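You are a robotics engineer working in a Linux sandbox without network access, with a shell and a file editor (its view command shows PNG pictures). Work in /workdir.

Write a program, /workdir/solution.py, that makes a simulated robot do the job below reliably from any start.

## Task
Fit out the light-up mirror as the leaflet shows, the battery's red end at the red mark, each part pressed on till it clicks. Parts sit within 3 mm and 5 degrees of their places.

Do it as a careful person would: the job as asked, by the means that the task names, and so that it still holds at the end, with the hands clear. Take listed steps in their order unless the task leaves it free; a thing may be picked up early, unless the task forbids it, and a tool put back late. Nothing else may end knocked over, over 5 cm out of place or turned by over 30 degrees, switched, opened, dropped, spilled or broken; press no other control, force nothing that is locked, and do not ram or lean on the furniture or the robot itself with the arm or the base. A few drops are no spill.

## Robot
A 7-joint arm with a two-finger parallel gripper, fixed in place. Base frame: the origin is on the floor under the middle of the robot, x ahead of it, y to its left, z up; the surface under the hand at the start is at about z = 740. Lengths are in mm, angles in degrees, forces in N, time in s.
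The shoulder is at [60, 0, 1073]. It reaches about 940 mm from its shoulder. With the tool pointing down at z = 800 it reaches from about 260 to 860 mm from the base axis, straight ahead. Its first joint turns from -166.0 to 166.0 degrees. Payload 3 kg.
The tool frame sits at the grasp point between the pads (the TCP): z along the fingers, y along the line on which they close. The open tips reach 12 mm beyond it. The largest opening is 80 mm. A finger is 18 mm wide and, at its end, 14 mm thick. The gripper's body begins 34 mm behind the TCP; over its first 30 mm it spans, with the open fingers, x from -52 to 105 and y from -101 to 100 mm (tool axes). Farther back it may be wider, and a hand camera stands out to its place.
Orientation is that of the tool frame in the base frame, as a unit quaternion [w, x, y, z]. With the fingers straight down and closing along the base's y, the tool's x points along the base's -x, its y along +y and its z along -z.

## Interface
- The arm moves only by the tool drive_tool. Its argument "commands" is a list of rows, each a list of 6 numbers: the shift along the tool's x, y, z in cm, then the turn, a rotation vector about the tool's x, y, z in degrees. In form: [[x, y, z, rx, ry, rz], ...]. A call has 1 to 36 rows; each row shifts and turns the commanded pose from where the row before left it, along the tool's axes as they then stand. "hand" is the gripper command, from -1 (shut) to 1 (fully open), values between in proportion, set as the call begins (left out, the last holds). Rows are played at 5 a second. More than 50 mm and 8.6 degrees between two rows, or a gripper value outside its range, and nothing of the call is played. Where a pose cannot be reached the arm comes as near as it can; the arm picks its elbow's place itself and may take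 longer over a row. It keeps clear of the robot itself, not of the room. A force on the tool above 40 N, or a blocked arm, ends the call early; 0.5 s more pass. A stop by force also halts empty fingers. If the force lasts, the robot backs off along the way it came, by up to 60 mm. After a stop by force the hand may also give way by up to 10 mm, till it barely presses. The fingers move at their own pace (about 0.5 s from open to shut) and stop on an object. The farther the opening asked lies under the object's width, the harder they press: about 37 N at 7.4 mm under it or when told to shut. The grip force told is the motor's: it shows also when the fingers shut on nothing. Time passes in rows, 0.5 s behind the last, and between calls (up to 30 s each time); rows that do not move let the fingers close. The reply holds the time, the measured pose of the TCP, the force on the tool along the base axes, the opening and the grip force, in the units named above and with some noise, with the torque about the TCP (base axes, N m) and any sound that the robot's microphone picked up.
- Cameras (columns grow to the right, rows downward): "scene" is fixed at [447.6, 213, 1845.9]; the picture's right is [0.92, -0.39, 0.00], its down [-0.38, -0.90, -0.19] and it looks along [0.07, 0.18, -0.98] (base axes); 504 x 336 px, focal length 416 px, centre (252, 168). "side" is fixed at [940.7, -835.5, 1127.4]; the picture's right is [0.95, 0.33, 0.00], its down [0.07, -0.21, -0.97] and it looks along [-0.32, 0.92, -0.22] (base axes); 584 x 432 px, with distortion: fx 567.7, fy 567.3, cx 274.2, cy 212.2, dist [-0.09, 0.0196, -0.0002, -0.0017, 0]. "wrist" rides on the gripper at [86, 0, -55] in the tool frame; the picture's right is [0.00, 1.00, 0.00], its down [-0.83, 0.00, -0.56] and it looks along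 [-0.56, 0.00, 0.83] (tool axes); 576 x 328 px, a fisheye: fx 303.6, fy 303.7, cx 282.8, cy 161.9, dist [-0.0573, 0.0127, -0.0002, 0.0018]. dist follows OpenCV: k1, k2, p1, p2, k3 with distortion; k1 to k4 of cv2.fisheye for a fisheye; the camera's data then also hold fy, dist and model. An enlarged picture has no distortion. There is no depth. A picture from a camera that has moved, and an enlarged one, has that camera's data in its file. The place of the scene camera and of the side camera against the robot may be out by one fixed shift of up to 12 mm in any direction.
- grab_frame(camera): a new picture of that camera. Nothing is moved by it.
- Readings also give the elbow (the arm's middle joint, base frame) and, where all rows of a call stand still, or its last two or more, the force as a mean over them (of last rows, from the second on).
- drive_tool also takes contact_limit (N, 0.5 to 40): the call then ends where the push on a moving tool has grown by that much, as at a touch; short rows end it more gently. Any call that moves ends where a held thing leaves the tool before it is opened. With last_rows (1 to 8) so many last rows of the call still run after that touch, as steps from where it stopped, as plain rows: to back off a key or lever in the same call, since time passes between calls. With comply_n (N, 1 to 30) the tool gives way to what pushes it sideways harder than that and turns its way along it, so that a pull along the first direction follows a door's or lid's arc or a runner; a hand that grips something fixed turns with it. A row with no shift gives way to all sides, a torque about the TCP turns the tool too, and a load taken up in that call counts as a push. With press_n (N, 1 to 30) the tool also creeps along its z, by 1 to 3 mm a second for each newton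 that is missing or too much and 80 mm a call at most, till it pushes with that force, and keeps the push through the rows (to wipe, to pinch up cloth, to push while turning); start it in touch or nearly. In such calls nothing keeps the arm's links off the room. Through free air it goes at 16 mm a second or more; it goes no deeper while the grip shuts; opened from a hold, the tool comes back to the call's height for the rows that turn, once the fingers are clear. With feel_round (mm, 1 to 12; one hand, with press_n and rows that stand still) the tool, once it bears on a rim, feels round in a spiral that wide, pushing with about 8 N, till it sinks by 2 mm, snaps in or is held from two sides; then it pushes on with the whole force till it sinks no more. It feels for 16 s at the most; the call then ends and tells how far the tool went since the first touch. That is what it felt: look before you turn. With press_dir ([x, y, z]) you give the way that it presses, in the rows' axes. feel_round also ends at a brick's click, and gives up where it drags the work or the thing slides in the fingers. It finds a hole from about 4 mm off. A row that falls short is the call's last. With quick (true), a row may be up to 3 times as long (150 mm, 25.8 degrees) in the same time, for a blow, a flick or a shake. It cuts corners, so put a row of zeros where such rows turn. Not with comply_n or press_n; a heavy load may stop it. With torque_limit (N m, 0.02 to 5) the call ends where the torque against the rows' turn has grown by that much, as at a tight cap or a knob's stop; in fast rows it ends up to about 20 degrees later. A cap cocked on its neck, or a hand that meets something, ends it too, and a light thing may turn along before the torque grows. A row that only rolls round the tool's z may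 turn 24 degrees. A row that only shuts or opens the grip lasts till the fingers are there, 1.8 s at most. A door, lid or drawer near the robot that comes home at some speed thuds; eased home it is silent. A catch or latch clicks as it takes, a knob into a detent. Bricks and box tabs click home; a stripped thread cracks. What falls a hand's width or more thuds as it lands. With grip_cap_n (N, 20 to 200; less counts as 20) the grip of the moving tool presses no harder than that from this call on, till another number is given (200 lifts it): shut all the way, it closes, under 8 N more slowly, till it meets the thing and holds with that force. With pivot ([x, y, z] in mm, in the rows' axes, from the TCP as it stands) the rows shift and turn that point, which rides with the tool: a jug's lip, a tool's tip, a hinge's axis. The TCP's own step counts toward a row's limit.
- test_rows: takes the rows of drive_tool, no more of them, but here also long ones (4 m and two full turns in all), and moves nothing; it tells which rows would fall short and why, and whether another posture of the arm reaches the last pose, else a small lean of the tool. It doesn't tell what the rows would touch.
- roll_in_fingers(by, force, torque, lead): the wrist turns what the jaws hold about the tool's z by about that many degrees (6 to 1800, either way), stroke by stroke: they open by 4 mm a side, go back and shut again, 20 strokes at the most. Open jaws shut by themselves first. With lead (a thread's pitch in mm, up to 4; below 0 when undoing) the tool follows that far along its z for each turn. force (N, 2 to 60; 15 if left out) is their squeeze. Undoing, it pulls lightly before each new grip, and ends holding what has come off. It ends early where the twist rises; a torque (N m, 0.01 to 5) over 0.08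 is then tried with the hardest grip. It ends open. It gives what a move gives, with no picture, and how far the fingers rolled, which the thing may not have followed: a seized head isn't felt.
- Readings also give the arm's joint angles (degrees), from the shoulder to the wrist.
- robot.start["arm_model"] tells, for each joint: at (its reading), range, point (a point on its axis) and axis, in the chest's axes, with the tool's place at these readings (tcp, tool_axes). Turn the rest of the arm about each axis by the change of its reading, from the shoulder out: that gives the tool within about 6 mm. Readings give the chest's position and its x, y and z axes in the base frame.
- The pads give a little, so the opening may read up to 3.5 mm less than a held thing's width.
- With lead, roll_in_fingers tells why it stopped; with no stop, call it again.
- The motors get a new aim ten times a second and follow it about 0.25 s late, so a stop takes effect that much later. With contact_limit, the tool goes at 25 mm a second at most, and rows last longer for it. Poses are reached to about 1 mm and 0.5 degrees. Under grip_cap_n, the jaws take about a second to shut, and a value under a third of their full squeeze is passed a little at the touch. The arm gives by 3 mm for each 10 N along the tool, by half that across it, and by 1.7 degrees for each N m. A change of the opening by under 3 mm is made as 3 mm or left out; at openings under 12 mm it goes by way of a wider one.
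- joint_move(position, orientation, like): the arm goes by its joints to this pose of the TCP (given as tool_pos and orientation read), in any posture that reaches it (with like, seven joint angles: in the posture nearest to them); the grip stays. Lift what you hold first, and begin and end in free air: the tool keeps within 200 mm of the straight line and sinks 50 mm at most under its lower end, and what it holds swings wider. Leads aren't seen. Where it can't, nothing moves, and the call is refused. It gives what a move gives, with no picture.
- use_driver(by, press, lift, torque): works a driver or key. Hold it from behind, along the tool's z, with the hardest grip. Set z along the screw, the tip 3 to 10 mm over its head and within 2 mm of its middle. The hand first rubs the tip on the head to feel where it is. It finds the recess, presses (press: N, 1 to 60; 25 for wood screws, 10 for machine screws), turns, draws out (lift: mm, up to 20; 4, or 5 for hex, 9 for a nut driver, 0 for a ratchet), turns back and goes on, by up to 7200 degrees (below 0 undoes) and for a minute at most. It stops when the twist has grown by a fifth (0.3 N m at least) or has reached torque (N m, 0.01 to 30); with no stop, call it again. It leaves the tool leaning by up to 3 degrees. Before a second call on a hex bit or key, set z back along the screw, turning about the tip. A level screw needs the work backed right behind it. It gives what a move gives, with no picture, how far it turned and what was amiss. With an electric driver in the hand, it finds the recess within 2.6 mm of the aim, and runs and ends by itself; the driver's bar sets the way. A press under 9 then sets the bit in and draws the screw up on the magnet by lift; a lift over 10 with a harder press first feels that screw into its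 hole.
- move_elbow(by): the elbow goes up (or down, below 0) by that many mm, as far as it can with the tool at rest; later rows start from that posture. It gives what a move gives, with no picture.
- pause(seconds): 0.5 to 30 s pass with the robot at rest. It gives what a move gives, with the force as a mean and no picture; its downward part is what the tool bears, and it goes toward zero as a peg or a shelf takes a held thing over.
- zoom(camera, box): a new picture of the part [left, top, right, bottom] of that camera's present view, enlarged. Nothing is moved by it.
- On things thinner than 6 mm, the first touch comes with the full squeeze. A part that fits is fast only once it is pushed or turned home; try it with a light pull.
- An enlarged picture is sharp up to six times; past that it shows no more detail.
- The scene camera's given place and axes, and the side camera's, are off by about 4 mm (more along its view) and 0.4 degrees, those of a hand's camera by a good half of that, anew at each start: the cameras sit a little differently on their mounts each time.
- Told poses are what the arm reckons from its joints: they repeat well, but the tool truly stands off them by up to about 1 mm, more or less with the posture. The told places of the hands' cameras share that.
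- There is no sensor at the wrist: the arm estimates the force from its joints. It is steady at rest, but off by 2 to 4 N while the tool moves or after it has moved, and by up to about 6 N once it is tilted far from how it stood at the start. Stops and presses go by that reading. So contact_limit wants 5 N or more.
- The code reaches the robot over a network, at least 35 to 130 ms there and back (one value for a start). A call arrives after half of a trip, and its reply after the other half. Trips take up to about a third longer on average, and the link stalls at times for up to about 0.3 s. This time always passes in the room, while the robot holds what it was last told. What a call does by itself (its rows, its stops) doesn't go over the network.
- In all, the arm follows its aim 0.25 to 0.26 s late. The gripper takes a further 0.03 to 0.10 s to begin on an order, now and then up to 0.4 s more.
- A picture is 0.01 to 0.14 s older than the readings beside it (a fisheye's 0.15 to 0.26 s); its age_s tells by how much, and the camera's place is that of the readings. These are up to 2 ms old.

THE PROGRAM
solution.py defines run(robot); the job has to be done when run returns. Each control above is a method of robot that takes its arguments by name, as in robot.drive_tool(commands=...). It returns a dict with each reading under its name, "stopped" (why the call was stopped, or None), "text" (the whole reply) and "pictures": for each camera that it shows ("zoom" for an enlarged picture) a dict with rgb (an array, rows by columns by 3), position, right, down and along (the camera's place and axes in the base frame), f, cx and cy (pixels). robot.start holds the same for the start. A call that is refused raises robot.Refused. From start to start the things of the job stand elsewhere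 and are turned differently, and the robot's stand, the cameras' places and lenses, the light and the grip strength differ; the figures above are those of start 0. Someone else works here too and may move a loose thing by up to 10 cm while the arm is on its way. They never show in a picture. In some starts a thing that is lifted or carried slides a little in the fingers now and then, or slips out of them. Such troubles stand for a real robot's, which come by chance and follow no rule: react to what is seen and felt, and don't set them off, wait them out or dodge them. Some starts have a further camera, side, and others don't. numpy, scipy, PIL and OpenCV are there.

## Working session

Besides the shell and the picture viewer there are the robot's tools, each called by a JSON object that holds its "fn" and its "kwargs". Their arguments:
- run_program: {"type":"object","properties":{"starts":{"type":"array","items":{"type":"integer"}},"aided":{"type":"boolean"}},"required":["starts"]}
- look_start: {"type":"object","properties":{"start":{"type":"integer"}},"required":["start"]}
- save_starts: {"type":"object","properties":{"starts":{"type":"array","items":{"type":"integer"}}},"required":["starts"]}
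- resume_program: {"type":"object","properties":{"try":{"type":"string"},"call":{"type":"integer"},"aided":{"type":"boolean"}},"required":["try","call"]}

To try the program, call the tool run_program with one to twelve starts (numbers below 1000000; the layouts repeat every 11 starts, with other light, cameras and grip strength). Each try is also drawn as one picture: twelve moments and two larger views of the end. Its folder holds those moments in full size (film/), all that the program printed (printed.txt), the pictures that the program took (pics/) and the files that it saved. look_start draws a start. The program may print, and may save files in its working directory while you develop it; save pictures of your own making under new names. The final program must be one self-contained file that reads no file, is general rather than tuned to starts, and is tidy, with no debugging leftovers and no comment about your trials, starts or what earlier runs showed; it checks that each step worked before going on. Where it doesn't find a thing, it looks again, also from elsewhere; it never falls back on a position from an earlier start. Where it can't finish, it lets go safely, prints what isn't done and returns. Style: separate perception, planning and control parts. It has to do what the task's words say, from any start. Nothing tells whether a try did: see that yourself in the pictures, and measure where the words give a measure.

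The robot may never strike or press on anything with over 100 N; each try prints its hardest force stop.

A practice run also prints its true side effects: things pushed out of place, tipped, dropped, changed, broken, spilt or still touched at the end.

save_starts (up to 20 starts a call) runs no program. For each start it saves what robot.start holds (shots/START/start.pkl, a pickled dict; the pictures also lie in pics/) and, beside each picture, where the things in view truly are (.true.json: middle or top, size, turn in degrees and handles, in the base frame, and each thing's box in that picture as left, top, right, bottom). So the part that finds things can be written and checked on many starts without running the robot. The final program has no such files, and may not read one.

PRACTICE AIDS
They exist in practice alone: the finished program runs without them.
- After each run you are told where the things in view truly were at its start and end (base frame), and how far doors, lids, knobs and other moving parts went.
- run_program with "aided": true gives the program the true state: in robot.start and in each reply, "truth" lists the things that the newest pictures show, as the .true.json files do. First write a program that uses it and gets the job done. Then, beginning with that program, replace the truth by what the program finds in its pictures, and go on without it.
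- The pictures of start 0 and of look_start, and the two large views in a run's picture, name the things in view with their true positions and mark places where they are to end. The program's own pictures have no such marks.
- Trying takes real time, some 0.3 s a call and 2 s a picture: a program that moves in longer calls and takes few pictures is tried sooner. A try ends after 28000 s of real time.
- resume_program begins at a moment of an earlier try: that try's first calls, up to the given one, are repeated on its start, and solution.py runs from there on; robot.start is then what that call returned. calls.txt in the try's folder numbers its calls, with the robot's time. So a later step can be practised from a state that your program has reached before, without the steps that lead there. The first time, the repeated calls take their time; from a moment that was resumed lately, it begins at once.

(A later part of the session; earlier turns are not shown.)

{"fn": "run_program", "kwargs": {"starts": [800,801,802,803,804,805,806,807,808,809,810]}}

```text
start 800: the program ran to its end; ended at 1392 s after 663 calls; force stops 0; side effects: none; picture: runs/049_start800/film.png
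truly, at the start (base frame, mm): mirror frame middle [396.0, 467.0, 759.0], turned -45.0 degrees; plug-in lamp middle [774.0, 203.0, 748.0], turned -79.0 degrees; frosted globe middle [277.0, 725.0, 758.0], turned 113.0 degrees; plug-in lamp middle [518.0, 80.0, 748.0], turned -103.0 degrees; frosted globe middle [246.0, 592.0, 758.0], turned -116.0 degrees; plug-in lamp middle [721.0, 120.0, 748.0], turned 5.0 degrees; frosted globe middle [253.0, 840.0, 758.0], turned 126.0 degrees; plug-in lamp middle [489.0, 120.0, 748.0], turned -26.0 degrees; frosted globe middle [212.0, 393.0, 758.0], turned 77.0 degrees; plug-in lamp middle [531.0, 237.0, 748.0], turned -142.0 degrees; frosted globe middle [174.0, 637.0, 758.0], turned -67.0 degrees; plug-in lamp middle [554.0, 202.0, 748.0], turned -104.0 degrees; frosted globe middle [142.0, 712.0, 758.0], turned 35.0 degrees; plug-in lamp middle [449.0, 222.0, 748.0], turned -101.0 degrees; frosted globe middle [81.0, 566.0, 758.0], turned 25.0 degrees; plug-in lamp middle [611.0, 435.0, 748.0], turned 49.0 degrees
truly, at the end (base frame, mm): mirror frame middle [396.0, 467.0, 759.0], turned -45.0 degrees; plug-in lamp middle [446.0, 352.0, 782.0], turned 16.0 degrees; frosted globe middle [333.0, 568.0, 789.0], turned -135.0 degrees; plug-in lamp middle [439.0, 565.0, 782.0], turned -14.0 degrees; frosted globe middle [494.0, 510.0, 789.0], turned -90.0 degrees; plug-in lamp middle [497.0, 404.0, 782.0], turned 33.0 degrees; frosted globe middle [446.0, 352.0, 789.0], turned -135.0 degrees; plug-in lamp middle [384.0, 619.0, 782.0], turned 0.0 degrees; frosted globe middle [439.0, 565.0, 789.0], turned -105.0 degrees; plug-in lamp middle [281.0, 516.0, 782.0], turned -12.0 degrees; frosted globe middle [384.0, 619.0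, 789.0], turned -105.0 degrees; plug-in lamp middle [494.0, 510.0, 782.0], turned -32.0 degrees; frosted globe middle [497.0, 404.0, 789.0], turned -89.0 degrees; plug-in lamp middle [549.0, 456.0, 782.0], turned -30.0 degrees; frosted globe middle [281.0, 516.0, 789.0], turned -135.0 degrees; plug-in lamp middle [333.0, 568.0, 782.0], turned 60.0 degrees
                                                                                                                                                                                                                                                                                                                                                                                                                                                                                                                                                                                                                                                                                                                                                                                                                                                                                                                                                                                                                                                                                                                                                                                                                                                                                                                                                                                                                                                                                                                                                                                                                                                                                                                                                                                                                                                                                                                                                                                                                                                                                                                         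                                                                                                                                                                                                                                                                                                                                                                                                                                 
END fitted 20 sim 1392 real 1311 cpu 127

start 801: the program ran to its end; ended at 1409 s after 643 calls; force stops 0; side effects: none; picture: runs/049_start801/film.png
truly, at the start (base frame, mm): mirror frame middle [590.0, -108.0, 759.0], turned -91.0 degrees; plug-in lamp middle [714.0, -380.0, 748.0], turned 100.0 degrees; frosted globe middle [696.0, 111.0, 758.0], turned 145.0 degrees; plug-in lamp middle [450.0, -419.0, 748.0], turned -169.0 degrees; frosted globe middle [713.0, 182.0, 758.0], turned -107.0 degrees; plug-in lamp middle [363.0, -393.0, 748.0], turned 156.0 degrees; frosted globe middle [423.0, 131.0, 758.0], turned 158.0 degrees; plug-in lamp middle [354.0, -313.0, 748.0], turned 130.0 degrees; frosted globe middle [451.0, 215.0, 758.0], turned -72.0 degrees; plug-in lamp middle [484.0, -298.0, 748.0], turned -117.0 degrees; frosted globe middle [389.0, 32.0, 758.0], turned -101.0 degrees; plug-in lamp middle [701.0, -292.0, 748.0], turned 22.0 degrees; frosted globe middle [594.0, 367.0, 758.0], turned 139.0 degrees; plug-in lamp middle [527.0, -479.0, 748.0], turned -28.0 degrees; frosted globe middle [530.0, 112.0, 758.0], turned 63.0 degrees; plug-in lamp middle [411.0, -159.0, 748.0], turned -143.0 degrees
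truly, at the end (base frame, mm): mirror frame middle [589.0, -107.0, 759.0], turned -91.0 degrees; plug-in lamp middle [618.0, 8.0, 782.0], turned 2.0 degrees; frosted globe middle [541.0, -223.0, 789.0], turned -136.0 degrees; plug-in lamp middle [688.0, -148.0, 782.0], turned -29.0 degrees; frosted globe middle [688.0, -148.0, 789.0], turned -91.0 degrees; plug-in lamp middle [614.0, -224.0, 782.0], turned -46.0 degrees; frosted globe middle [614.0, -224.0, 789.0], turned 179.0 degrees; plug-in lamp middle [541.0, -223.0, 782.0], turned -28.0 degrees; frosted globe middle [690.0, -70.0, 789.0], turned -151.0 degrees; plug-in lamp middle [545.0, 9.0, 782.0], turned -60.0 degrees; frosted globe middle [687.0, -225.0, 789.0], turned -151.0 degrees; plug-in lamp middle [691.0, 6.0, 782.0], turned 41.0 degrees; frosted globe middle [691.0, 6.0, 789.0], turned -92.0 degrees; plug-in lamp middle [690.0, -70.0, 782.0], turned -15.0 degrees; frosted globe middle [545.0, 9.0, 789.0], turned -106.0 degrees; plug-in lamp middle [687.0, -225.0, 782.0], turned -59.0 degrees
                                                                                                                                                                                                                                                                                                                                                                                                                                                                                                                                                                                                                                                                                                                                                                                                                                                                                                                                                                                                                                                                                                                                                                                                                                                                                                                                                                      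                                                                                                                                                                                                                                                                                                                                                                                                                                                                                                                                                                                                                                                                                                                                                                                                                                                                                                                                                                                                                                                                                                                                                                                    
END fitted 20 sim 1409 real 1297 cpu 112

start 802: the program ran to its end; ended at 1512 s after 713 calls; force stops 0; side effects: none; picture: runs/049_start802/film.png
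truly, at the start (base frame, mm): mirror frame middle [431.0, 361.0, 759.0], turned -45.0 degrees; plug-in lamp middle [703.0, -50.0, 748.0], turned -100.0 degrees; frosted globe middle [213.0, 654.0, 758.0], turned -137.0 degrees; plug-in lamp middle [486.0, 125.0, 748.0], turned -116.0 degrees; frosted globe middle [480.0, 636.0, 758.0], turned -42.0 degrees; plug-in lamp middle [810.0, 126.0, 748.0], turned 4.0 degrees; frosted globe middle [391.0, 720.0, 758.0], turned -14.0 degrees; plug-in lamp middle [780.0, 41.0, 748.0], turned 177.0 degrees; frosted globe middle [193.0, 427.0, 758.0], turned 114.0 degrees; plug-in lamp middle [431.0, 99.0, 748.0], turned 138.0 degrees; frosted globe middle [210.0, 513.0, 758.0], turned 35.0 degrees; plug-in lamp middle [625.0, 299.0, 748.0], turned -56.0 degrees; frosted globe middle [244.0, 575.0, 758.0], turned -71.0 degrees; plug-in lamp middle [502.0, 25.0, 748.0], turned -110.0 degrees; frosted globe middle [107.0, 495.0, 758.0], turned -99.0 degrees; plug-in lamp middle [537.0, 209.0, 748.0], turned 177.0 degrees
truly, at the end (base frame, mm): mirror frame middle [431.0, 361.0, 759.0], turned -45.0 degrees; plug-in lamp middle [583.0, 350.0, 782.0], turned 15.0 degrees; frosted globe middle [583.0, 350.0, 789.0], turned -90.0 degrees; plug-in lamp middle [532.0, 298.0, 782.0], turned 15.0 degrees; frosted globe middle [532.0, 298.0, 789.0], turned -90.0 degrees; plug-in lamp middle [529.0, 404.0, 782.0], turned 28.0 degrees; frosted globe middle [420.0, 514.0, 789.0], turned -45.0 degrees; plug-in lamp middle [420.0, 514.0, 782.0], turned 47.0 degrees; frosted globe middle [480.0, 247.0, 789.0], turned -90.0 degrees; plug-in lamp middle [368.0, 463.0, 782.0], turned 42.0 degrees; frosted globe middle [316.0, 411.0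, 789.0], turned -60.0 degrees; plug-in lamp middle [480.0, 247.0, 782.0], turned 11.0 degrees; frosted globe middle [368.0, 463.0, 789.0], turned -60.0 degrees; plug-in lamp middle [474.0, 460.0, 782.0], turned 47.0 degrees; frosted globe middle [474.0, 460.0, 789.0], turned -75.0 degrees; plug-in lamp middle [316.0, 411.0, 782.0], turned -13.0 degrees
                                                                                                                                                                                                                                                                                                                                                                                                                                                                                                                                                                                                                                                                                                                                                                                                                                                                                                                                                                                                                                                                                                                                                                                                                                                                                                                                                                                                                                                                                                                                                                                                                                                                                                                                                                                                                                                                                                                                                                                                                                                                                                                            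                                                                                                                                                                                                                                                                                                                                                                                                                              
END fitted 20 sim 1512 real 1428 cpu 119

start 803: the program ran to its end; ended at 1484 s after 679 calls; force stops 0; side effects: none; picture: runs/049_start803/film.png
truly, at the start (base frame, mm): mirror frame middle [490.0, 362.0, 759.0], turned -45.0 degrees; plug-in lamp middle [826.0, 284.0, 748.0], turned -123.0 degrees; frosted globe middle [182.0, 628.0, 758.0], turned -36.0 degrees; plug-in lamp middle [799.0, 314.0, 748.0], turned 9.0 degrees; frosted globe middle [448.0, 645.0, 758.0], turned -162.0 degrees; plug-in lamp middle [789.0, 258.0, 748.0], turned 116.0 degrees; frosted globe middle [424.0, 569.0, 758.0], turned -65.0 degrees; plug-in lamp middle [875.0, 145.0, 748.0], turned 33.0 degrees; frosted globe middle [264.0, 482.0, 758.0], turned 39.0 degrees; plug-in lamp middle [628.0, 143.0, 748.0], turned -24.0 degrees; frosted globe middle [118.0, 519.0, 758.0], turned -45.0 degrees; plug-in lamp middle [756.0, 383.0, 748.0], turned -46.0 degrees; frosted globe middle [525.0, 593.0, 758.0], turned 107.0 degrees; plug-in lamp middle [800.0, 0.0, 748.0], turned -99.0 degrees; frosted globe middle [347.0, 595.0, 758.0], turned -106.0 degrees; plug-in lamp middle [886.0, 214.0, 748.0], turned 39.0 degrees
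truly, at the end (base frame, mm): mirror frame middle [490.0, 361.0, 759.0], turned -46.0 degrees; plug-in lamp middle [428.0, 463.0, 782.0], turned 74.0 degrees; frosted globe middle [643.0, 348.0, 789.0], turned -91.0 degrees; plug-in lamp middle [589.0, 403.0, 782.0], turned -29.0 degrees; frosted globe middle [590.0, 297.0, 789.0], turned -91.0 degrees; plug-in lamp middle [590.0, 297.0, 782.0], turned -17.0 degrees; frosted globe middle [589.0, 403.0, 789.0], turned -46.0 degrees; plug-in lamp middle [534.0, 459.0, 782.0], turned -15.0 degrees; frosted globe middle [538.0, 246.0, 789.0], turned -91.0 degrees; plug-in lamp middle [643.0, 348.0, 782.0], turned -15.0 degrees; frosted globe middle [481.0, 514.0, 789.0], turned -45.0 degrees; plug-in lamp middle [376.0, 412.0, 782.0], turned 16.0 degrees; frosted globe middle [376.0, 412.0, 789.0], turned -60.0 degrees; plug-in lamp middle [538.0, 246.0, 782.0], turned -17.0 degrees; frosted globe middle [428.0, 463.0, 789.0], turned -60.0 degrees; plug-in lamp middle [481.0, 514.0, 782.0], turned 17.0 degrees
                                                                                                                                                                                                                                                                                                                                                                                                                                                                                                                                                                                                                                                                                                                                                                                                                                                                                                                                                                                                                                                                                                                                                                                                                                                                                                                                                                         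                                                                                                                                                                                                                                                                                                                                                                                                                                                                                                                                                                                                                                                                                                                                                                                                                                                                                                                                                                                                                                                                                                                                                                                 
END fitted 20 sim 1484 real 1419 cpu 126

start 804: the program ran to its end; ended at 1370 s after 635 calls; force stops 0; side effects: none; picture: runs/049_start804/film.png
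truly, at the start (base frame, mm): mirror frame middle [483.0, 350.0, 759.0], turned -116.0 degrees; plug-in lamp middle [541.0, 46.0, 748.0], turned 152.0 degrees; frosted globe middle [259.0, 443.0, 758.0], turned 133.0 degrees; plug-in lamp middle [832.0, 87.0, 748.0], turned 158.0 degrees; frosted globe middle [414.0, 592.0, 758.0], turned 24.0 degrees; plug-in lamp middle [848.0, 258.0, 748.0], turned -179.0 degrees; frosted globe middle [169.0, 660.0, 758.0], turned -45.0 degrees; plug-in lamp middle [658.0, -53.0, 748.0], turned 40.0 degrees; frosted globe middle [291.0, 526.0, 758.0], turned 153.0 degrees; plug-in lamp middle [630.0, 33.0, 748.0], turned 31.0 degrees; frosted globe middle [325.0, 606.0, 758.0], turned -52.0 degrees; plug-in lamp middle [592.0, 166.0, 748.0], turned 93.0 degrees; frosted globe middle [165.0, 466.0, 758.0], turned -33.0 degrees; plug-in lamp middle [601.0, 88.0, 748.0], turned -82.0 degrees; frosted globe middle [356.0, 680.0, 758.0], turned 126.0 degrees; plug-in lamp middle [705.0, -33.0, 748.0], turned -137.0 degrees
truly, at the end (base frame, mm): mirror frame middle [483.0, 350.0, 759.0], turned -116.0 degrees; plug-in lamp middle [456.0, 234.0, 782.0], turned 7.0 degrees; frosted globe middle [456.0, 234.0, 789.0], turned -101.0 degrees; plug-in lamp middle [556.0, 271.0, 782.0], turned 18.0 degrees; frosted globe middle [391.0, 266.0, 789.0], turned -26.0 degrees; plug-in lamp middle [522.0, 202.0, 782.0], turned -12.0 degrees; frosted globe middle [522.0, 202.0, 789.0], turned -116.0 degrees; plug-in lamp middle [492.0, 474.0, 782.0], turned 19.0 degrees; frosted globe middle [624.0, 410.0, 789.0], turned -101.0 degrees; plug-in lamp middle [391.0, 266.0, 782.0], turned 31.0 degrees; frosted globe middle [558.0, 442.0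, 789.0], turned -86.0 degrees; plug-in lamp middle [624.0, 410.0, 782.0], turned -43.0 degrees; frosted globe middle [590.0, 341.0, 789.0], turned -116.0 degrees; plug-in lamp middle [558.0, 442.0, 782.0], turned 2.0 degrees; frosted globe middle [556.0, 271.0, 789.0], turned -116.0 degrees; plug-in lamp middle [590.0, 341.0, 782.0], turned 19.0 degrees
                                                                                                                                                                                                                                                                                                                                                                                                                                                                                                                                                                                                                                                                                                                                                                                                                                                                                                                                                                                                                                                                                                                                                                                                                                                                                                                                                                                                                                                                                                                                                                                                                                                                                                                                                                                                                                                                                                                                                                                                                                                                                                                           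                                                                                                                                                                                                                                                                                                                                                                                                                               
END fitted 20 sim 1370 real 1268 cpu 103

start 805: the program ran to its end; ended at 1377 s after 628 calls; force stops 0; side effects: none; picture: runs/049_start805/film.png
truly, at the start (base frame, mm): mirror frame middle [409.0, 447.0, 759.0], turned 46.0 degrees; plug-in lamp middle [646.0, 486.0, 748.0], turned -53.0 degrees; frosted globe middle [616.0, 547.0, 758.0], turned 172.0 degrees; plug-in lamp middle [464.0, 260.0, 748.0], turned -55.0 degrees; frosted globe middle [358.0, 692.0, 758.0], turned -136.0 degrees; plug-in lamp middle [617.0, 154.0, 748.0], turned 79.0 degrees; frosted globe middle [115.0, 816.0, 758.0], turned 62.0 degrees; plug-in lamp middle [572.0, 211.0, 748.0], turned 11.0 degrees; frosted globe middle [450.0, 698.0, 758.0], turned -3.0 degrees; plug-in lamp middle [728.0, 128.0, 748.0], turned 141.0 degrees; frosted globe middle [202.0, 628.0, 758.0], turned -29.0 degrees; plug-in lamp middle [522.0, 314.0, 748.0], turned 133.0 degrees; frosted globe middle [255.0, 577.0, 758.0], turned 178.0 degrees; plug-in lamp middle [601.0, 349.0, 748.0], turned 98.0 degrees; frosted globe middle [168.0, 755.0, 758.0], turned -57.0 degrees; plug-in lamp middle [508.0, 235.0, 748.0], turned 71.0 degrees
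truly, at the end (base frame, mm): mirror frame middle [410.0, 447.0, 759.0], turned 46.0 degrees; plug-in lamp middle [362.0, 332.0, 782.0], turned 48.0 degrees; frosted globe middle [362.0, 332.0, 789.0], turned -59.0 degrees; plug-in lamp middle [418.0, 600.0, 782.0], turned -14.0 degrees; frosted globe middle [310.0, 382.0, 789.0], turned -44.0 degrees; plug-in lamp middle [311.0, 489.0, 782.0], turned 31.0 degrees; frosted globe middle [523.0, 499.0, 789.0], turned -74.0 degrees; plug-in lamp middle [310.0, 382.0, 782.0], turned 16.0 degrees; frosted globe middle [311.0, 489.0, 789.0], turned -59.0 degrees; plug-in lamp middle [365.0, 545.0, 782.0], turned 31.0 degrees; frosted globe middle [418.0, 600.0, 789.0], turned -74.0 degrees; plug-in lamp middle [471.0, 549.0, 782.0], turned -17.0 degrees; frosted globe middle [257.0, 433.0, 789.0], turned -58.0 degrees; plug-in lamp middle [523.0, 499.0, 782.0], turned 2.0 degrees; frosted globe middle [471.0, 549.0, 789.0], turned -74.0 degrees; plug-in lamp middle [257.0, 433.0, 782.0], turned 31.0 degrees
                                                                                                                                                                                                                                                                                                                                                                                                                                                                                                                                                                                                                                                                                                                                                                                                                                                                                                                                                                                                                                                                                                                                                                                                                                                                                                                                                                              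                                                                                                                                                                                                                                                                                                                                                                                                                                                                                                                                                                                                                                                                                                                                                                                                                                                                                                                                                                                                                                                                                                                                                                             
END fitted 20 sim 1377 real 1277 cpu 96

start 806: the program ran to its end; ended at 1324 s after 630 calls; force stops 0; side effects: none; picture: runs/049_start806/film.png
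truly, at the start (base frame, mm): mirror frame middle [416.0, 292.0, 759.0], turned -34.0 degrees; plug-in lamp middle [493.0, 37.0, 748.0], turned -8.0 degrees; frosted globe middle [370.0, 535.0, 763.0], turned -40.0 degrees; plug-in lamp middle [569.0, 82.0, 748.0], turned -99.0 degrees; frosted globe middle [530.0, 488.0, 758.0], turned -154.0 degrees; plug-in lamp middle [583.0, 409.0, 748.0], turned 14.0 degrees; frosted globe middle [303.0, 719.0, 758.0], turned 99.0 degrees; plug-in lamp middle [611.0, 143.0, 748.0], turned 166.0 degrees; frosted globe middle [309.0, 558.0, 758.0], turned 143.0 degrees; plug-in lamp middle [877.0, 227.0, 748.0], turned 41.0 degrees; frosted globe middle [346.0, 626.0, 758.0], turned 156.0 degrees; plug-in lamp middle [873.0, 135.0, 748.0], turned 165.0 degrees; frosted globe middle [453.0, 569.0, 758.0], turned 80.0 degrees; plug-in lamp middle [652.0, 359.0, 748.0], turned -11.0 degrees; frosted globe middle [280.0, 467.0, 758.0], turned -116.0 degrees; plug-in lamp middle [642.0, 95.0, 748.0], turned 59.0 degrees
truly, at the end (base frame, mm): mirror frame middle [417.0, 292.0, 759.0], turned -34.0 degrees; plug-in lamp middle [487.0, 189.0, 782.0], turned 7.0 degrees; frosted globe middle [487.0, 189.0, 789.0], turned -135.0 degrees; plug-in lamp middle [336.0, 380.0, 782.0], turned 24.0 degrees; frosted globe middle [295.0, 319.0, 789.0], turned -64.0 degrees; plug-in lamp middle [377.0, 440.0, 782.0], turned 8.0 degrees; frosted globe middle [505.0, 353.0, 789.0], turned -34.0 degrees; plug-in lamp middle [295.0, 319.0, 782.0], turned -4.0 degrees; frosted globe middle [441.0, 397.0, 789.0], turned -64.0 degrees; plug-in lamp middle [505.0, 353.0, 782.0], turned 40.0 degrees; frosted globe middle [377.0, 440.0, 789.0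], turned -34.0 degrees; plug-in lamp middle [569.0, 310.0, 782.0], turned -6.0 degrees; frosted globe middle [528.0, 250.0, 789.0], turned -95.0 degrees; plug-in lamp middle [441.0, 397.0, 782.0], turned -105.0 degrees; frosted globe middle [336.0, 380.0, 789.0], turned -49.0 degrees; plug-in lamp middle [528.0, 250.0, 782.0], turned 28.0 degrees
                                                                                                                                                                                                                                                                                                                                                                                                                                                                                                                                                                                                                                                                                                                                                                                                                                                                                                                                                                                                                                                                                                                                                                                                                                                                                                                                                                                                                                                                                                                                                                                                                                                                                                                                                                                                                                                                                                                                                                                                                                                                                                                                  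                                                                                                                                                                                                                                                                                                                                                                                                                        
END fitted 20 sim 1324 real 1238 cpu 114

start 807: the program ran to its end; ended at 1618 s after 768 calls; force stops 0; side effects: none; picture: runs/049_start807/film.png
truly, at the start (base frame, mm): mirror frame middle [396.0, 396.0, 759.0], turned -45.0 degrees; plug-in lamp middle [625.0, 141.0, 748.0], turned -113.0 degrees; frosted globe middle [485.0, 563.0, 758.0], turned -51.0 degrees; plug-in lamp middle [808.0, 314.0, 748.0], turned 49.0 degrees; frosted globe middle [222.0, 604.0, 758.0], turned -108.0 degrees; plug-in lamp middle [556.0, 523.0, 748.0], turned -126.0 degrees; frosted globe middle [111.0, 678.0, 758.0], turned -126.0 degrees; plug-in lamp middle [536.0, 8.0, 748.0], turned 143.0 degrees; frosted globe middle [258.0, 811.0, 758.0], turned -97.0 degrees; plug-in lamp middle [733.0, 299.0, 748.0], turned 86.0 degrees; frosted globe middle [199.0, 515.0, 758.0], turned -177.0 degrees; plug-in lamp middle [474.0, 183.0, 748.0], turned -132.0 degrees; frosted globe middle [318.0, 634.0, 758.0], turned -57.0 degrees; plug-in lamp middle [788.0, 156.0, 748.0], turned -116.0 degrees; frosted globe middle [305.0, 236.0, 758.0], turned -29.0 degrees; plug-in lamp middle [631.0, 72.0, 748.0], turned -151.0 degrees
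truly, at the end (base frame, mm): mirror frame middle [397.0, 395.0, 759.0], turned -44.0 degrees; plug-in lamp middle [333.0, 496.0, 782.0], turned 57.0 degrees; frosted globe middle [448.0, 281.0, 789.0], turned -74.0 degrees; plug-in lamp middle [439.0, 494.0, 782.0], turned 47.0 degrees; frosted globe middle [439.0, 494.0, 789.0], turned -56.0 degrees; plug-in lamp middle [282.0, 444.0, 782.0], turned 61.0 degrees; frosted globe middle [495.0, 440.0, 789.0], turned -74.0 degrees; plug-in lamp middle [495.0, 440.0, 782.0], turned 17.0 degrees; frosted globe middle [550.0, 386.0, 789.0], turned -74.0 degrees; plug-in lamp middle [384.0, 548.0, 782.0], turned 50.0 degrees; frosted globe middle [499.0, 334.0, 789.0], turned -75.0 degrees; plug-in lamp middle [448.0, 281.0, 782.0], turned 3.0 degrees; frosted globe middle [333.0, 496.0, 789.0], turned -59.0 degrees; plug-in lamp middle [550.0, 386.0, 782.0], turned 9.0 degrees; frosted globe middle [282.0, 444.0, 789.0], turned -59.0 degrees; plug-in lamp middle [499.0, 334.0, 782.0], turned 16.0 degrees
                                                                                                                                                                                                                                                                                                                                                                                                                                                                                                                                                                                                                                                                                                                                                                                                                                                                                                                                                                                                                                                                                                                                                                                                                                                                                                                                                                                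                                                                                                                                                                                                                                                                                                                                                                                                                                                                                                                                                                                                                                                                                                                                                                                                                                                                                                                                                                                                                                                                                                                                                                          
END fitted 20 sim 1618 real 1512 cpu 136

start 808: the program ran to its end; ended at 1445 s after 666 calls; force stops 0; side effects: none; picture: runs/049_start808/film.png
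truly, at the start (base frame, mm): mirror frame middle [461.0, 399.0, 759.0], turned -142.0 degrees; plug-in lamp middle [814.0, 137.0, 748.0], turned 6.0 degrees; frosted globe middle [74.0, 689.0, 758.0], turned 166.0 degrees; plug-in lamp middle [479.0, 17.0, 748.0], turned 13.0 degrees; frosted globe middle [265.0, 571.0, 758.0], turned -159.0 degrees; plug-in lamp middle [577.0, 159.0, 748.0], turned 31.0 degrees; frosted globe middle [212.0, 479.0, 758.0], turned -167.0 degrees; plug-in lamp middle [398.0, 121.0, 748.0], turned 13.0 degrees; frosted globe middle [156.0, 387.0, 758.0], turned 66.0 degrees; plug-in lamp middle [665.0, 18.0, 748.0], turned -32.0 degrees; frosted globe middle [152.0, 611.0, 758.0], turned -29.0 degrees; plug-in lamp middle [570.0, -7.0, 748.0], turned 92.0 degrees; frosted globe middle [396.0, 754.0, 758.0], turned -114.0 degrees; plug-in lamp middle [530.0, 179.0, 748.0], turned 162.0 degrees; frosted globe middle [351.0, 600.0, 758.0], turned 34.0 degrees; plug-in lamp middle [498.0, 123.0, 748.0], turned 86.0 degrees
truly, at the end (base frame, mm): mirror frame middle [462.0, 400.0, 759.0], turned -142.0 degrees; plug-in lamp middle [555.0, 345.0, 782.0], turned -39.0 degrees; frosted globe middle [615.0, 392.0, 789.0], turned -82.0 degrees; plug-in lamp middle [432.0, 250.0, 782.0], turned 22.0 degrees; frosted globe middle [432.0, 250.0, 789.0], turned -82.0 degrees; plug-in lamp middle [526.0, 507.0, 782.0], turned -21.0 degrees; frosted globe middle [387.0, 307.0, 789.0], turned -53.0 degrees; plug-in lamp middle [343.0, 365.0, 782.0], turned 34.0 degrees; frosted globe middle [493.0, 297.0, 789.0], turned -82.0 degrees; plug-in lamp middle [493.0, 297.0, 782.0], turned 25.0 degrees; frosted globe middle [555.0, 345.0, 789.0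], turned -82.0 degrees; plug-in lamp middle [387.0, 307.0, 782.0], turned 23.0 degrees; frosted globe middle [526.0, 507.0, 789.0], turned -82.0 degrees; plug-in lamp middle [615.0, 392.0, 782.0], turned -1.0 degrees; frosted globe middle [343.0, 365.0, 789.0], turned -67.0 degrees; plug-in lamp middle [571.0, 450.0, 782.0], turned -21.0 degrees
                                                                                                                                                                                                                                                                                                                                                                                                                                                                                                                                                                                                                                                                                                                                                                                                                                                                                                                                                                                                                                                                                                                                                                                                                                                                                                                                                                                                                                                                                                                                                                                                                                                                                                                                                                                                                                                                                                                                                                                                                                                                                                                                   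                                                                                                                                                                                                                                                                                                                                                                                                                       
END fitted 20 sim 1445 real 1346 cpu 116

start 809: the program ran to its end; ended at 1348 s after 610 calls; force stops 0; side effects: none; picture: runs/049_start809/film.png
truly, at the start (base frame, mm): mirror frame middle [526.0, 304.0, 759.0], turned -55.0 degrees; plug-in lamp middle [856.0, 176.0, 748.0], turned -165.0 degrees; frosted globe middle [247.0, 356.0, 758.0], turned -86.0 degrees; plug-in lamp middle [425.0, 119.0, 748.0], turned -114.0 degrees; frosted globe middle [398.0, 593.0, 758.0], turned 51.0 degrees; plug-in lamp middle [693.0, -55.0, 748.0], turned 102.0 degrees; frosted globe middle [212.0, 624.0, 758.0], turned -169.0 degrees; plug-in lamp middle [797.0, 6.0, 748.0], turned -39.0 degrees; frosted globe middle [311.0, 396.0, 758.0], turned 125.0 degrees; plug-in lamp middle [784.0, 325.0, 748.0], turned -20.0 degrees; frosted globe middle [249.0, 474.0, 758.0], turned 27.0 degrees; plug-in lamp middle [867.0, 13.0, 748.0], turned -100.0 degrees; frosted globe middle [434.0, 705.0, 758.0], turned 74.0 degrees; plug-in lamp middle [710.0, 28.0, 748.0], turned -65.0 degrees; frosted globe middle [160.0, 391.0, 758.0], turned 167.0 degrees; plug-in lamp middle [771.0, -36.0, 748.0], turned -27.0 degrees
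truly, at the end (base frame, mm): mirror frame middle [525.0, 303.0, 759.0], turned -55.0 degrees; plug-in lamp middle [585.0, 393.0, 782.0], turned 1.0 degrees; frosted globe middle [614.0, 224.0, 789.0], turned -100.0 degrees; plug-in lamp middle [421.0, 372.0, 782.0], turned -27.0 degrees; frosted globe middle [481.0, 414.0, 789.0], turned -70.0 degrees; plug-in lamp middle [629.0, 329.0, 782.0], turned -9.0 degrees; frosted globe middle [673.0, 266.0, 789.0], turned -85.0 degrees; plug-in lamp middle [554.0, 182.0, 782.0], turned -24.0 degrees; frosted globe middle [421.0, 372.0, 789.0], turned -70.0 degrees; plug-in lamp middle [673.0, 266.0, 782.0], turned -11.0 degrees; frosted globe middle [585.0, 393.0, 789.0], turned -85.0 degrees; plug-in lamp middle [481.0, 414.0, 782.0], turned -26.0 degrees; frosted globe middle [629.0, 329.0, 789.0], turned -85.0 degrees; plug-in lamp middle [540.0, 456.0, 782.0], turned -7.0 degrees; frosted globe middle [540.0, 456.0, 789.0], turned -55.0 degrees; plug-in lamp middle [614.0, 224.0, 782.0], turned -9.0 degrees
                                                                                                                                                                                                                                                                                                                                                                                                                                                                                                                                                                                                                                                                                                                                                                                                                                                                                                                                                                                                                                                                                                                                                                                                                                                                                                                                                                          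                                                                                                                                                                                                                                                                                                                                                                                                                                                                                                                                                                                                                                                                                                                                                                                                                                                                                                                                                                                                                                                                                                                                                                                
END fitted 20 sim 1348 real 1284 cpu 111

start 810: the program ran to its end; ended at 1382 s after 648 calls; force stops 0; side effects: none; picture: runs/049_start810/film.png
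truly, at the start (base frame, mm): mirror frame middle [680.0, 31.0, 759.0], turned 174.0 degrees; plug-in lamp middle [462.0, -214.0, 748.0], turned -96.0 degrees; frosted globe middle [829.0, 278.0, 758.0], turned -114.0 degrees; plug-in lamp middle [601.0, -460.0, 748.0], turned -121.0 degrees; frosted globe middle [781.0, 367.0, 758.0], turned -71.0 degrees; plug-in lamp middle [488.0, -265.0, 748.0], turned 42.0 degrees; frosted globe middle [544.0, 371.0, 758.0], turned 145.0 degrees; plug-in lamp middle [794.0, -360.0, 748.0], turned 4.0 degrees; frosted globe middle [425.0, -13.0, 758.0], turned -35.0 degrees; plug-in lamp middle [511.0, -159.0, 748.0], turned 134.0 degrees; frosted globe middle [459.0, 184.0, 758.0], turned 142.0 degrees; plug-in lamp middle [553.0, -404.0, 748.0], turned -153.0 degrees; frosted globe middle [555.0, 225.0, 758.0], turned -148.0 degrees; plug-in lamp middle [644.0, -146.0, 748.0], turned 173.0 degrees; frosted globe middle [677.0, 312.0, 758.0], turned -6.0 degrees; plug-in lamp middle [711.0, -197.0, 748.0], turned 61.0 degrees
truly, at the end (base frame, mm): mirror frame middle [682.0, 29.0, 759.0], turned 174.0 degrees; plug-in lamp middle [710.0, -74.0, 782.0], turned -22.0 degrees; frosted globe middle [564.0, 15.0, 789.0], turned -96.0 degrees; plug-in lamp middle [633.0, -66.0, 782.0], turned -24.0 degrees; frosted globe middle [572.0, 87.0, 789.0], turned -91.0 degrees; plug-in lamp middle [556.0, -58.0, 782.0], turned -36.0 degrees; frosted globe middle [633.0, -66.0, 789.0], turned 18.0 degrees; plug-in lamp middle [572.0, 87.0, 782.0], turned 24.0 degrees; frosted globe middle [802.0, 62.0, 789.0], turned 24.0 degrees; plug-in lamp middle [787.0, -83.0, 782.0], turned -81.0 degrees; frosted globe middle [710.0,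 -74.0, 789.0], turned 174.0 degrees; plug-in lamp middle [564.0, 15.0, 782.0], turned -38.0 degrees; frosted globe middle [795.0, -10.0, 789.0], turned 24.0 degrees; plug-in lamp middle [802.0, 62.0, 782.0], turned 100.0 degrees; frosted globe middle [556.0, -58.0, 789.0], turned -126.0 degrees; plug-in lamp middle [795.0, -10.0, 782.0], turned -98.0 degrees
                                                                                                                                                                                                                                                                                                                                                                                                                                                                                                                                                                                                                                                                                                                                                                                                                                                                                                                                                                                                                                                                                                                                                                                                                                                                                                                                                                                                                                                                                                                                                                                                                                                                                                                                                                                                                                                                                                                                                                                                                                                                                                                      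                                                                                                                                                                                                                                                                                                                                                                                                                                    
END fitted 20 sim 1382 real 1302 cpu 104
```

```bash
cd /workdir && cat dev/ev.sh; echo; cat dev/t13.py; for r in runs/049_*; do echo "== $r"; grep -E "^(lamp|globe|battery|cover|button|knob|Stopped|Not done|[a-z ]+:)|POKE|RUB|NOROUTE|Traceback" $r/printed.txt | cut -c1-140 | head -20; grep -c snap $r/printed.txt; done; ls runs/049_start800 runs/049_start800/film
```

```text
#!/bin/bash
# setbacks with the line before
for d in "$@"; do echo "== $d"; grep -E -B${B:-1} '^(lamp|globe|battery|cover|button|knob|Stopped|Traceback|Not)|POKE' $d/printed.txt | grep -v '^--' | cut -c1-${W:-170} | head -${N:-24}; done

from logs import *
ims=[]
for run in sys.argv[1:]:
    g=load(run)
    i=[i for i,e in enumerate(g) if e['tag']=='held' and e['kind']=='cover'][0]
    im=cam(g[i-1]).rgb.copy(); cv2.putText(im,run,(5,20),0,.7,(255,0,255),2); ims.append(cv2.resize(im,(400,400),interpolation=cv2.INTER_AREA))
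save('/workdir/m1.png',grid(ims,3 if len(ims)<7 else 4))
== runs/049_start800
globe: the part is not where it was seen
20
== runs/049_start801
20
== runs/049_start802
  RUB
  RUB
button: the frame is not where it was
  NOROUTE 82 [160.0, -25.0, -108.0, 146.0, -45.0, 35.0, -150.0] [293.0, 373.0, 858.0] [758.0, 309.0, 836.0]
  NOROUTE 87 [7.0, 0.0, 24.0, 164.0, -0.0, 16.0, -209.0] [366.0, 186.0, 836.0] [366.0, 186.0, 836.0]
  NOROUTE 88 [31.0, -15.0, 1.0, 115.0, 0.0, 80.0, -45.0] [464.0, 255.0, 1207.0] [366.0, 186.0, 836.0]
knob: the arm did not get there
20
== runs/049_start803
  RUB
lamp: the fingers did not close on the part
  RUB
20
== runs/049_start804
  RUB
20
== runs/049_start805
  RUB
20
== runs/049_start806
lamp: the part is not where it was seen
20
== runs/049_start807
  RUB
button: the frame is not where it was
  NOROUTE 81 [164.0, -34.0, -106.0, 142.0, -54.0, 41.0, -139.0] [260.0, 406.0, 860.0] [734.0, 368.0, 836.0]
knob: the fingers did not close on the part
20
== runs/049_start808
  RUB
lamp: no click was heard
  POKE
lamp: the fingers did not close on the part
20
== runs/049_start809
  RUB
20
== runs/049_start810
  RUB
  RUB
globe: the part is not where it was seen
20
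runs/049_start800:
calls.txt
film
film.png
log.pkl
pics
printed.txt
solution.py

runs/049_start800/film:
00_0s.png
01_45s.png
02_101s.png
03_149s.png
04_235s.png
05_331s.png
06_523s.png
07_716s.png
08_887s.png
09_1037s.png
10_1246s.png
11_1392s.png
```

View /workdir/runs/049_start807/film.png

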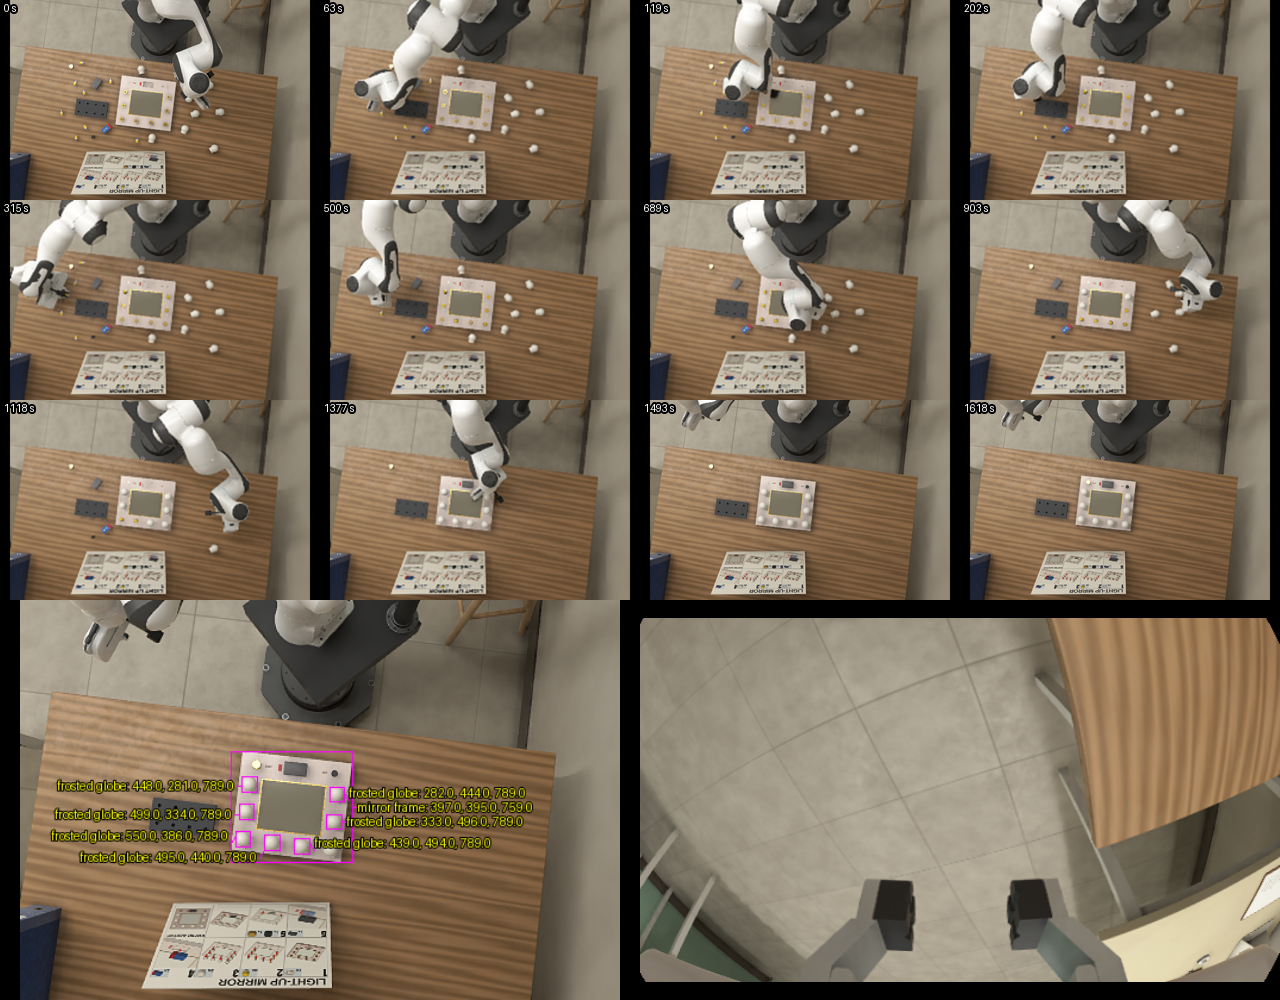

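```bash
cd /workdir && grep -n -B14 -A45 "^button: the frame" runs/049_start802/printed.txt | cut -c1-200
```

```text
199-  #74 held [-0.5, 0.0, 1.4] [-0.0, 6.5, 0.0] q0.83
200-  #75 frame [0.7, -0.9, 0.0] [0.0, 0.0, -0.0] q0.94
201-  #76 held [0.3, 0.2, 1.6] [0.0, 0.2, -0.0] q0.79
202-     {'contact_limit': 8} [0.8, -0.2, 18.9] F [1.2, -2.1, 1.8] gap 34.9  stop
203-     {'contact_limit': 7} [-0.3, -0.6, 18.5] F [1.4, -1.9, 1.3] gap 34.9  stop
204-     {'contact_limit': 15.0} [-0.1, -0.6, 17.0] F [0.3, -2.5, 2.1] gap 34.9  stop
205-  RUB
206-     {'contact_limit': 20} [-0.1, -0.2, 12.2] F [-0.1, -3.1, 0.0] gap 34.9  
207-     {'contact_limit': 12} [-0.2, 0.1, 5.3] F [-0.1, -3.0, 2.4] gap 34.9  stop
208-     {'contact_limit': 31.0} [0.6, 0.8, 2.8] F [-2.0, -5.6, 0.6] gap 34.9 snap stop
209-  #77 examine button 0 [757.5, 308.2] moved [0.0, -1.0, 0.0] 0 q0.86
210-t1306 pick button [757.0, 308.0] pitch -0 gap 31 cost 1.3 -> (-105, -100, 26.0)
211-   gap 16.6 32.0
212-  #78 frame [1.1, -0.4, -0.0] [0.0, 0.0, -0.0] q0.74
213:button: the frame is not where it was
214-  #79 survey True [0, 0, 0, 0, 1, 1] odd [] [431.6, 360.7, 753.0]
215-  #80 frame [1.3, -0.2, 0.0] [0.0, 0.0, 0.0] q0.90
216-  #81 sits [-0.5, -4.9, 16.3] q0.08
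217-  NOROUTE 82 [160.0, -25.0, -108.0, 146.0, -45.0, 35.0, -150.0] [293.0, 373.0, 858.0] [758.0, 309.0, 836.0]
218-  UNTWIST 1373.5 [124.0, -37.6, -58.5, 136.6, -33.9, 69.3, -154.9] [293.0, 372.7, 1069.6] -> [124.0, -15.0, -58.0, 105.0, 0.0, 85.0, -155.0]
219-      1375.1 [120.1, -13.7, -55.4, 105.4, 1.4, 84.8, -156.3] [293.3, 453.4, 1216.8] None
220-  UNTWIST 1375.1 [120.1, -13.7, -55.4, 105.4, 1.4, 84.8, -156.3] [293.3, 453.4, 1216.8] -> [66.0, -15.0, 0.0, 115.0, 0.0, 80.0, -45.0]
221-      1378.4 [66.3, -15.0, -0.7, 115.0, 0.0, 79.9, -44.9] [258.4, 435.6, 1207.0] None
222-  #83 examine button 0 [758.4, 308.4] moved [-0.0, -1.1, 0.0] 0 q0.85
223-t1383 pick button [758.0, 308.0] pitch -0 gap 31 cost 1.3 -> (-105, -100, 26.0)
224-   gap 16.6 31.8
225-  #84 frame [1.1, -0.4, -0.1] [0.0, 0.0, -0.0] q0.74
226-  #85 held [0.1, -0.0, -0.1] [-0.0, -0.0, -0.0] q0.96
227-     {'contact_limit': 8} [-0.2, 0.5, 14.8] F [0.6, -1.7, -0.2] gap 16.6  
228-     {'contact_limit': 7} [0.4, -0.1, 8.3] F [0.1, -1.6, 0.8] gap 16.6  stop
229-     {'contact_limit': 15.0} [0.4, 0.2, 2.5] F [0.8, -2.8, 0.0] gap 16.6  stop
230-     {'contact_limit': 31.0} [0.1, 0.1, 0.2] F [0.5, -5.2, 1.5] gap 16.3 snap stop
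231-  #86 examine knob 0 [365.8, 186.4] moved [-0.1, 0.5, 0.0] 0 q0.92
232-t1431 pick knob [366.0, 186.0] pitch -0 gap 37 cost 4.5 -> (105, -100, 26.0)
233-  NOROUTE 87 [7.0, 0.0, 24.0, 164.0, -0.0, 16.0, -209.0] [366.0, 186.0, 836.0] [366.0, 186.0, 836.0]
234-  UNTWIST 1437.4 [44.0, -35.0, -11.8, 151.7, -7.7, 62.8, -202.5] [365.7, 185.1, 1069.6] -> [44.0, -15.0, -12.0, 113.0, 0.0, 85.0, -202.0]
235-      1439.2 [46.2, -15.2, -13.8, 113.0, -0.3, 85.2, -202.2] [457.2, 244.9, 1214.0] None
236-  UNTWIST 1439.2 [46.2, -15.2, -13.8, 113.0, -0.3, 85.2, -202.2] [457.2, 244.9, 1214.0] -> [32.0, -15.0, 0.0, 115.0, 0.0, 80.0, -45.0]
237-      1443.6 [31.4, -15.1, 0.7, 115.1, 0.4, 80.0, -45.3] [464.4, 255.1, 1207.3] None
238-  NOROUTE 88 [31.0, -15.0, 1.0, 115.0, 0.0, 80.0, -45.0] [464.0, 255.0, 1207.0] [366.0, 186.0, 836.0]
239-knob: the arm did not get there
240-  #89 survey True [0, 0, 0, 0, 0, 1] odd [] [431.6, 360.7, 753.0]
241-  #90 examine knob 0 [365.6, 186.9] moved [-0.4, 0.9, 0.0] 0 q0.93
242-t1460 pick knob [366.0, 187.0] pitch -0 gap 37 cost 4.6 -> (105, -100, 26.0)
243-   gap 22.7 32.1
244-  ELBOW 59 rose 35 tool [0.0, -0.1, 0.2] [-69.0, -36.0, 106.0, 145.0, 60.0, 40.0, 109.0] [-77.0, -24.0, 114.0, 147.0, 45.0, 31.0, 118.0] 
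245-  #91 frame [0.3, 0.6, 0.1] [0.0, 0.0, 0.0] q0.91
246-  #92 held [-0.1, -0.1, 0.2] [0.0, -0.1, -0.0] q0.94
247-     {'contact_limit': 8} [-1.0, -0.0, 15.7] F [0.8, -2.7, 0.1] gap 22.7  
248-     {'contact_limit': 7} [-0.1, -0.3, 2.0] F [-0.7, -1.3, -0.1] gap 22.7  stop
249-     {'contact_limit': 31.0} [0.2, 0.4, -1.7] F [-1.2, -3.5, 1.5] gap 22.7 snap stop
250-  UNTWIST 1499.2 [-44.7, -50.1, 62.6, 136.3, 44.4, 77.3, 114.3] [435.2, 215.9, 1071.2] -> [-45.0, -15.0, 63.0, 105.0, 0.0, 85.0, 114.0]
251-      1501.7 [-43.8, -14.7, 61.9, 104.6, -0.2, 85.0, 114.7] [540.8, 182.6, 1213.6] None
252-  UNTWIST 1501.7 [-43.8, -14.7, 61.9, 104.6, -0.2, 85.0, 114.7] [540.8, 182.6, 1213.6] -> [18.0, -15.0, 0.0, 115.0, 0.0, 80.0, -45.0]
253-      1507.0 [16.5, -15.2, 1.2, 115.3, 0.5, 79.7, -45.3] [515.1, 147.1, 1206.8] None
254-                                                                                                                                                                                                    
255-END fitted 20 sim 1512 real 1428 cpu 119
```

```bash
cd /workdir && grep -n -B14 -A45 "^button: the frame" runs/049_start807/printed.txt | cut -c1-200; cd dev && python t13.py $(cd ../runs; ls -d 049_*)
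```

```text
194-     {'contact_limit': 14.7} [-0.1, 0.3, 3.9] F [-0.3, 1.8, 2.0] gap 27.2  stop
195-     {'contact_limit': 31.0} [-0.3, 0.1, -0.3] F [-1.3, 0.6, 2.9] gap 27.2 snap stop
196-  #73 examine cover 0 [543.9, 146.2] moved [-2.8, -1.1, 0.0] 0 q0.86
197-t1315 pick cover [544.0, 146.0] pitch -30 gap 48 cost 2.0 -> (0, -100, 26.0)
198-   gap 35.0 33.5
199-  #74 frame [1.2, 1.1, -0.0] [0.0, 0.0, 0.5] q0.88
200-  #75 held [-0.0, 0.4, 0.4] [-0.0, -0.6, 0.0] q0.82
201-     {'contact_limit': 8} [-0.1, -0.4, 17.6] F [-1.9, 2.4, 1.2] gap 35.0  
202-     {'contact_limit': 7} [0.4, -0.0, 1.1] F [-2.7, 2.8, 3.3] gap 35.0  stop
203-     {'contact_limit': 30.7} [-0.4, -0.1, -0.6] F [-2.5, 2.0, 0.1] gap 35.0 snap stop
204-  #76 examine button 0 [733.7, 363.7] moved [-1.0, -3.4, 0.0] 0 q0.79
205-t1355 pick button [734.0, 364.0] pitch -0 gap 31 cost 1.2 -> (-105, -100, 26.0)
206-   gap 16.5 32.7
207-  #77 frame [-0.2, -0.5, -0.0] [0.0, 0.0, 0.5] q0.76
208:button: the frame is not where it was
209-  #78 survey True [0, 0, 0, 0, 1, 0] odd [] [398.0, 395.8, 753.0]
210-  ELBOW 53 rose 0 tool [0.0, 0.0, 0.0] [164.0, -34.0, -106.0, 142.0, -54.0, 41.0, -139.0] [164.0, -34.0, -106.0, 142.0, -54.0, 41.0, -139.0] 
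211-  #79 frame [1.2, 0.8, -0.2] [0.0, 0.0, 0.1] q0.90
212-  #80 sits [-2.0, 4.1, 12.3] q0.08
213-  NOROUTE 81 [164.0, -34.0, -106.0, 142.0, -54.0, 41.0, -139.0] [260.0, 406.0, 860.0] [734.0, 368.0, 836.0]
214-  UNTWIST 1422.6 [136.3, -40.6, -63.3, 134.0, -37.5, 71.4, -146.3] [258.7, 406.1, 1070.5] -> [136.0, -15.0, -63.0, 104.0, 0.0, 85.0, -146.0]
215-      1424.3 [132.5, -13.1, -60.7, 104.3, 1.9, 85.0, -148.0] [235.7, 485.2, 1213.3] None
216-  UNTWIST 1424.3 [132.5, -13.1, -60.7, 104.3, 1.9, 85.0, -148.0] [235.7, 485.2, 1213.3] -> [73.0, -15.0, 0.0, 115.0, 0.0, 80.0, -45.0]
217-      1427.6 [70.8, -14.9, 1.9, 115.0, 0.5, 80.0, -45.3] [199.7, 458.0, 1206.9] None
218-  #82 examine button 0 [733.7, 364.9] moved [-0.6, -3.2, 0.0] 0 q0.86
219-t1432 pick button [734.0, 365.0] pitch -0 gap 31 cost 1.2 -> (-105, -100, 26.0)
220-   gap 16.8 32.9
221-  #83 frame [1.4, 0.6, -0.2] [0.0, 0.0, 0.0] q0.74
222-  #84 held [0.1, 0.5, -0.1] [0.0, 0.2, -0.0] q0.95
223-     {'contact_limit': 8} [0.0, 0.1, 12.9] F [0.9, 0.2, 1.7] gap 16.8  
224-     {'contact_limit': 7} [-0.1, -0.1, 2.1] F [0.7, -2.0, 4.3] gap 16.8  stop
225-     {'contact_limit': 29.7} [-0.3, 0.2, -0.2] F [1.9, -1.3, 0.4] gap 16.5 snap stop
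226-  #85 survey True [0, 0, 0, 0, 0, 0] odd [] [398.0, 395.8, 753.0]
227-  #86 survey True [0, 0, 0, 0, 0, 0] odd [] [398.0, 395.8, 753.0]
228-  SWEEP 1493.2
229-  #87 examine knob 0 [594.8, -13.1] moved [0.1, -0.4, 0.0] 0 q0.96
230-t1516 pick knob [595.0, -13.0] pitch -0 gap 37 cost 2.9 -> (105, -100, 26.0)
231-knob: the fingers did not close on the part
232-  #88 survey True [0, 0, 0, 0, 0, 0] odd [] [398.0, 395.8, 753.0]
233-  #89 survey True [0, 0, 0, 0, 0, 0] odd [] [398.0, 395.8, 753.0]
234-  #90 survey True [0, 0, 0, 0, 0, 0] odd [] [398.0, 395.8, 753.0]
235-  SWEEP 1554.4
236-  #91 examine knob 0 [680.8, -37.7] moved [1.6, 0.3, 0.0] 0 q0.94
237-t1572 pick knob [681.0, -38.0] pitch -0 gap 37 cost 2.4 -> (105, -100, 26.0)
238-   gap 23.0 33.1
239-  #92 frame [-0.5, 2.0, -0.3] [0.0, 0.0, 0.1] q0.93
240-  #93 held [0.9, 0.7, -1.7] [-0.0, 1.7, 0.0] q0.93
241-     {'contact_limit': 8} [0.3, 0.9, 16.0] F [-0.2, 0.3, 1.1] gap 22.8  
242-     {'contact_limit': 7} [-0.1, 0.7, 10.5] F [2.1, -1.0, -0.8] gap 22.8  stop
243-     {'contact_limit': 15.0} [0.4, 0.1, 2.0] F [-0.6, -0.3, 10.5] gap 22.8  
244-     {'contact_limit': 23.5} [0.7, 0.3, -2.6] F [-2.2, -0.4, 2.1] gap 23.0 snap stop
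245-  ELBOW 48 rose 42 tool [0.1, 0.4, 0.2] [38.0, -39.0, -56.0, 148.0, -36.0, 62.0, 73.0] [7.0, -25.0, -26.0, 150.0, -13.0, 54.0, 56.0] 
246-                                                                                                                                                                                                    
247-END fitted 20 sim 1618 real 1512 cpu 136
```

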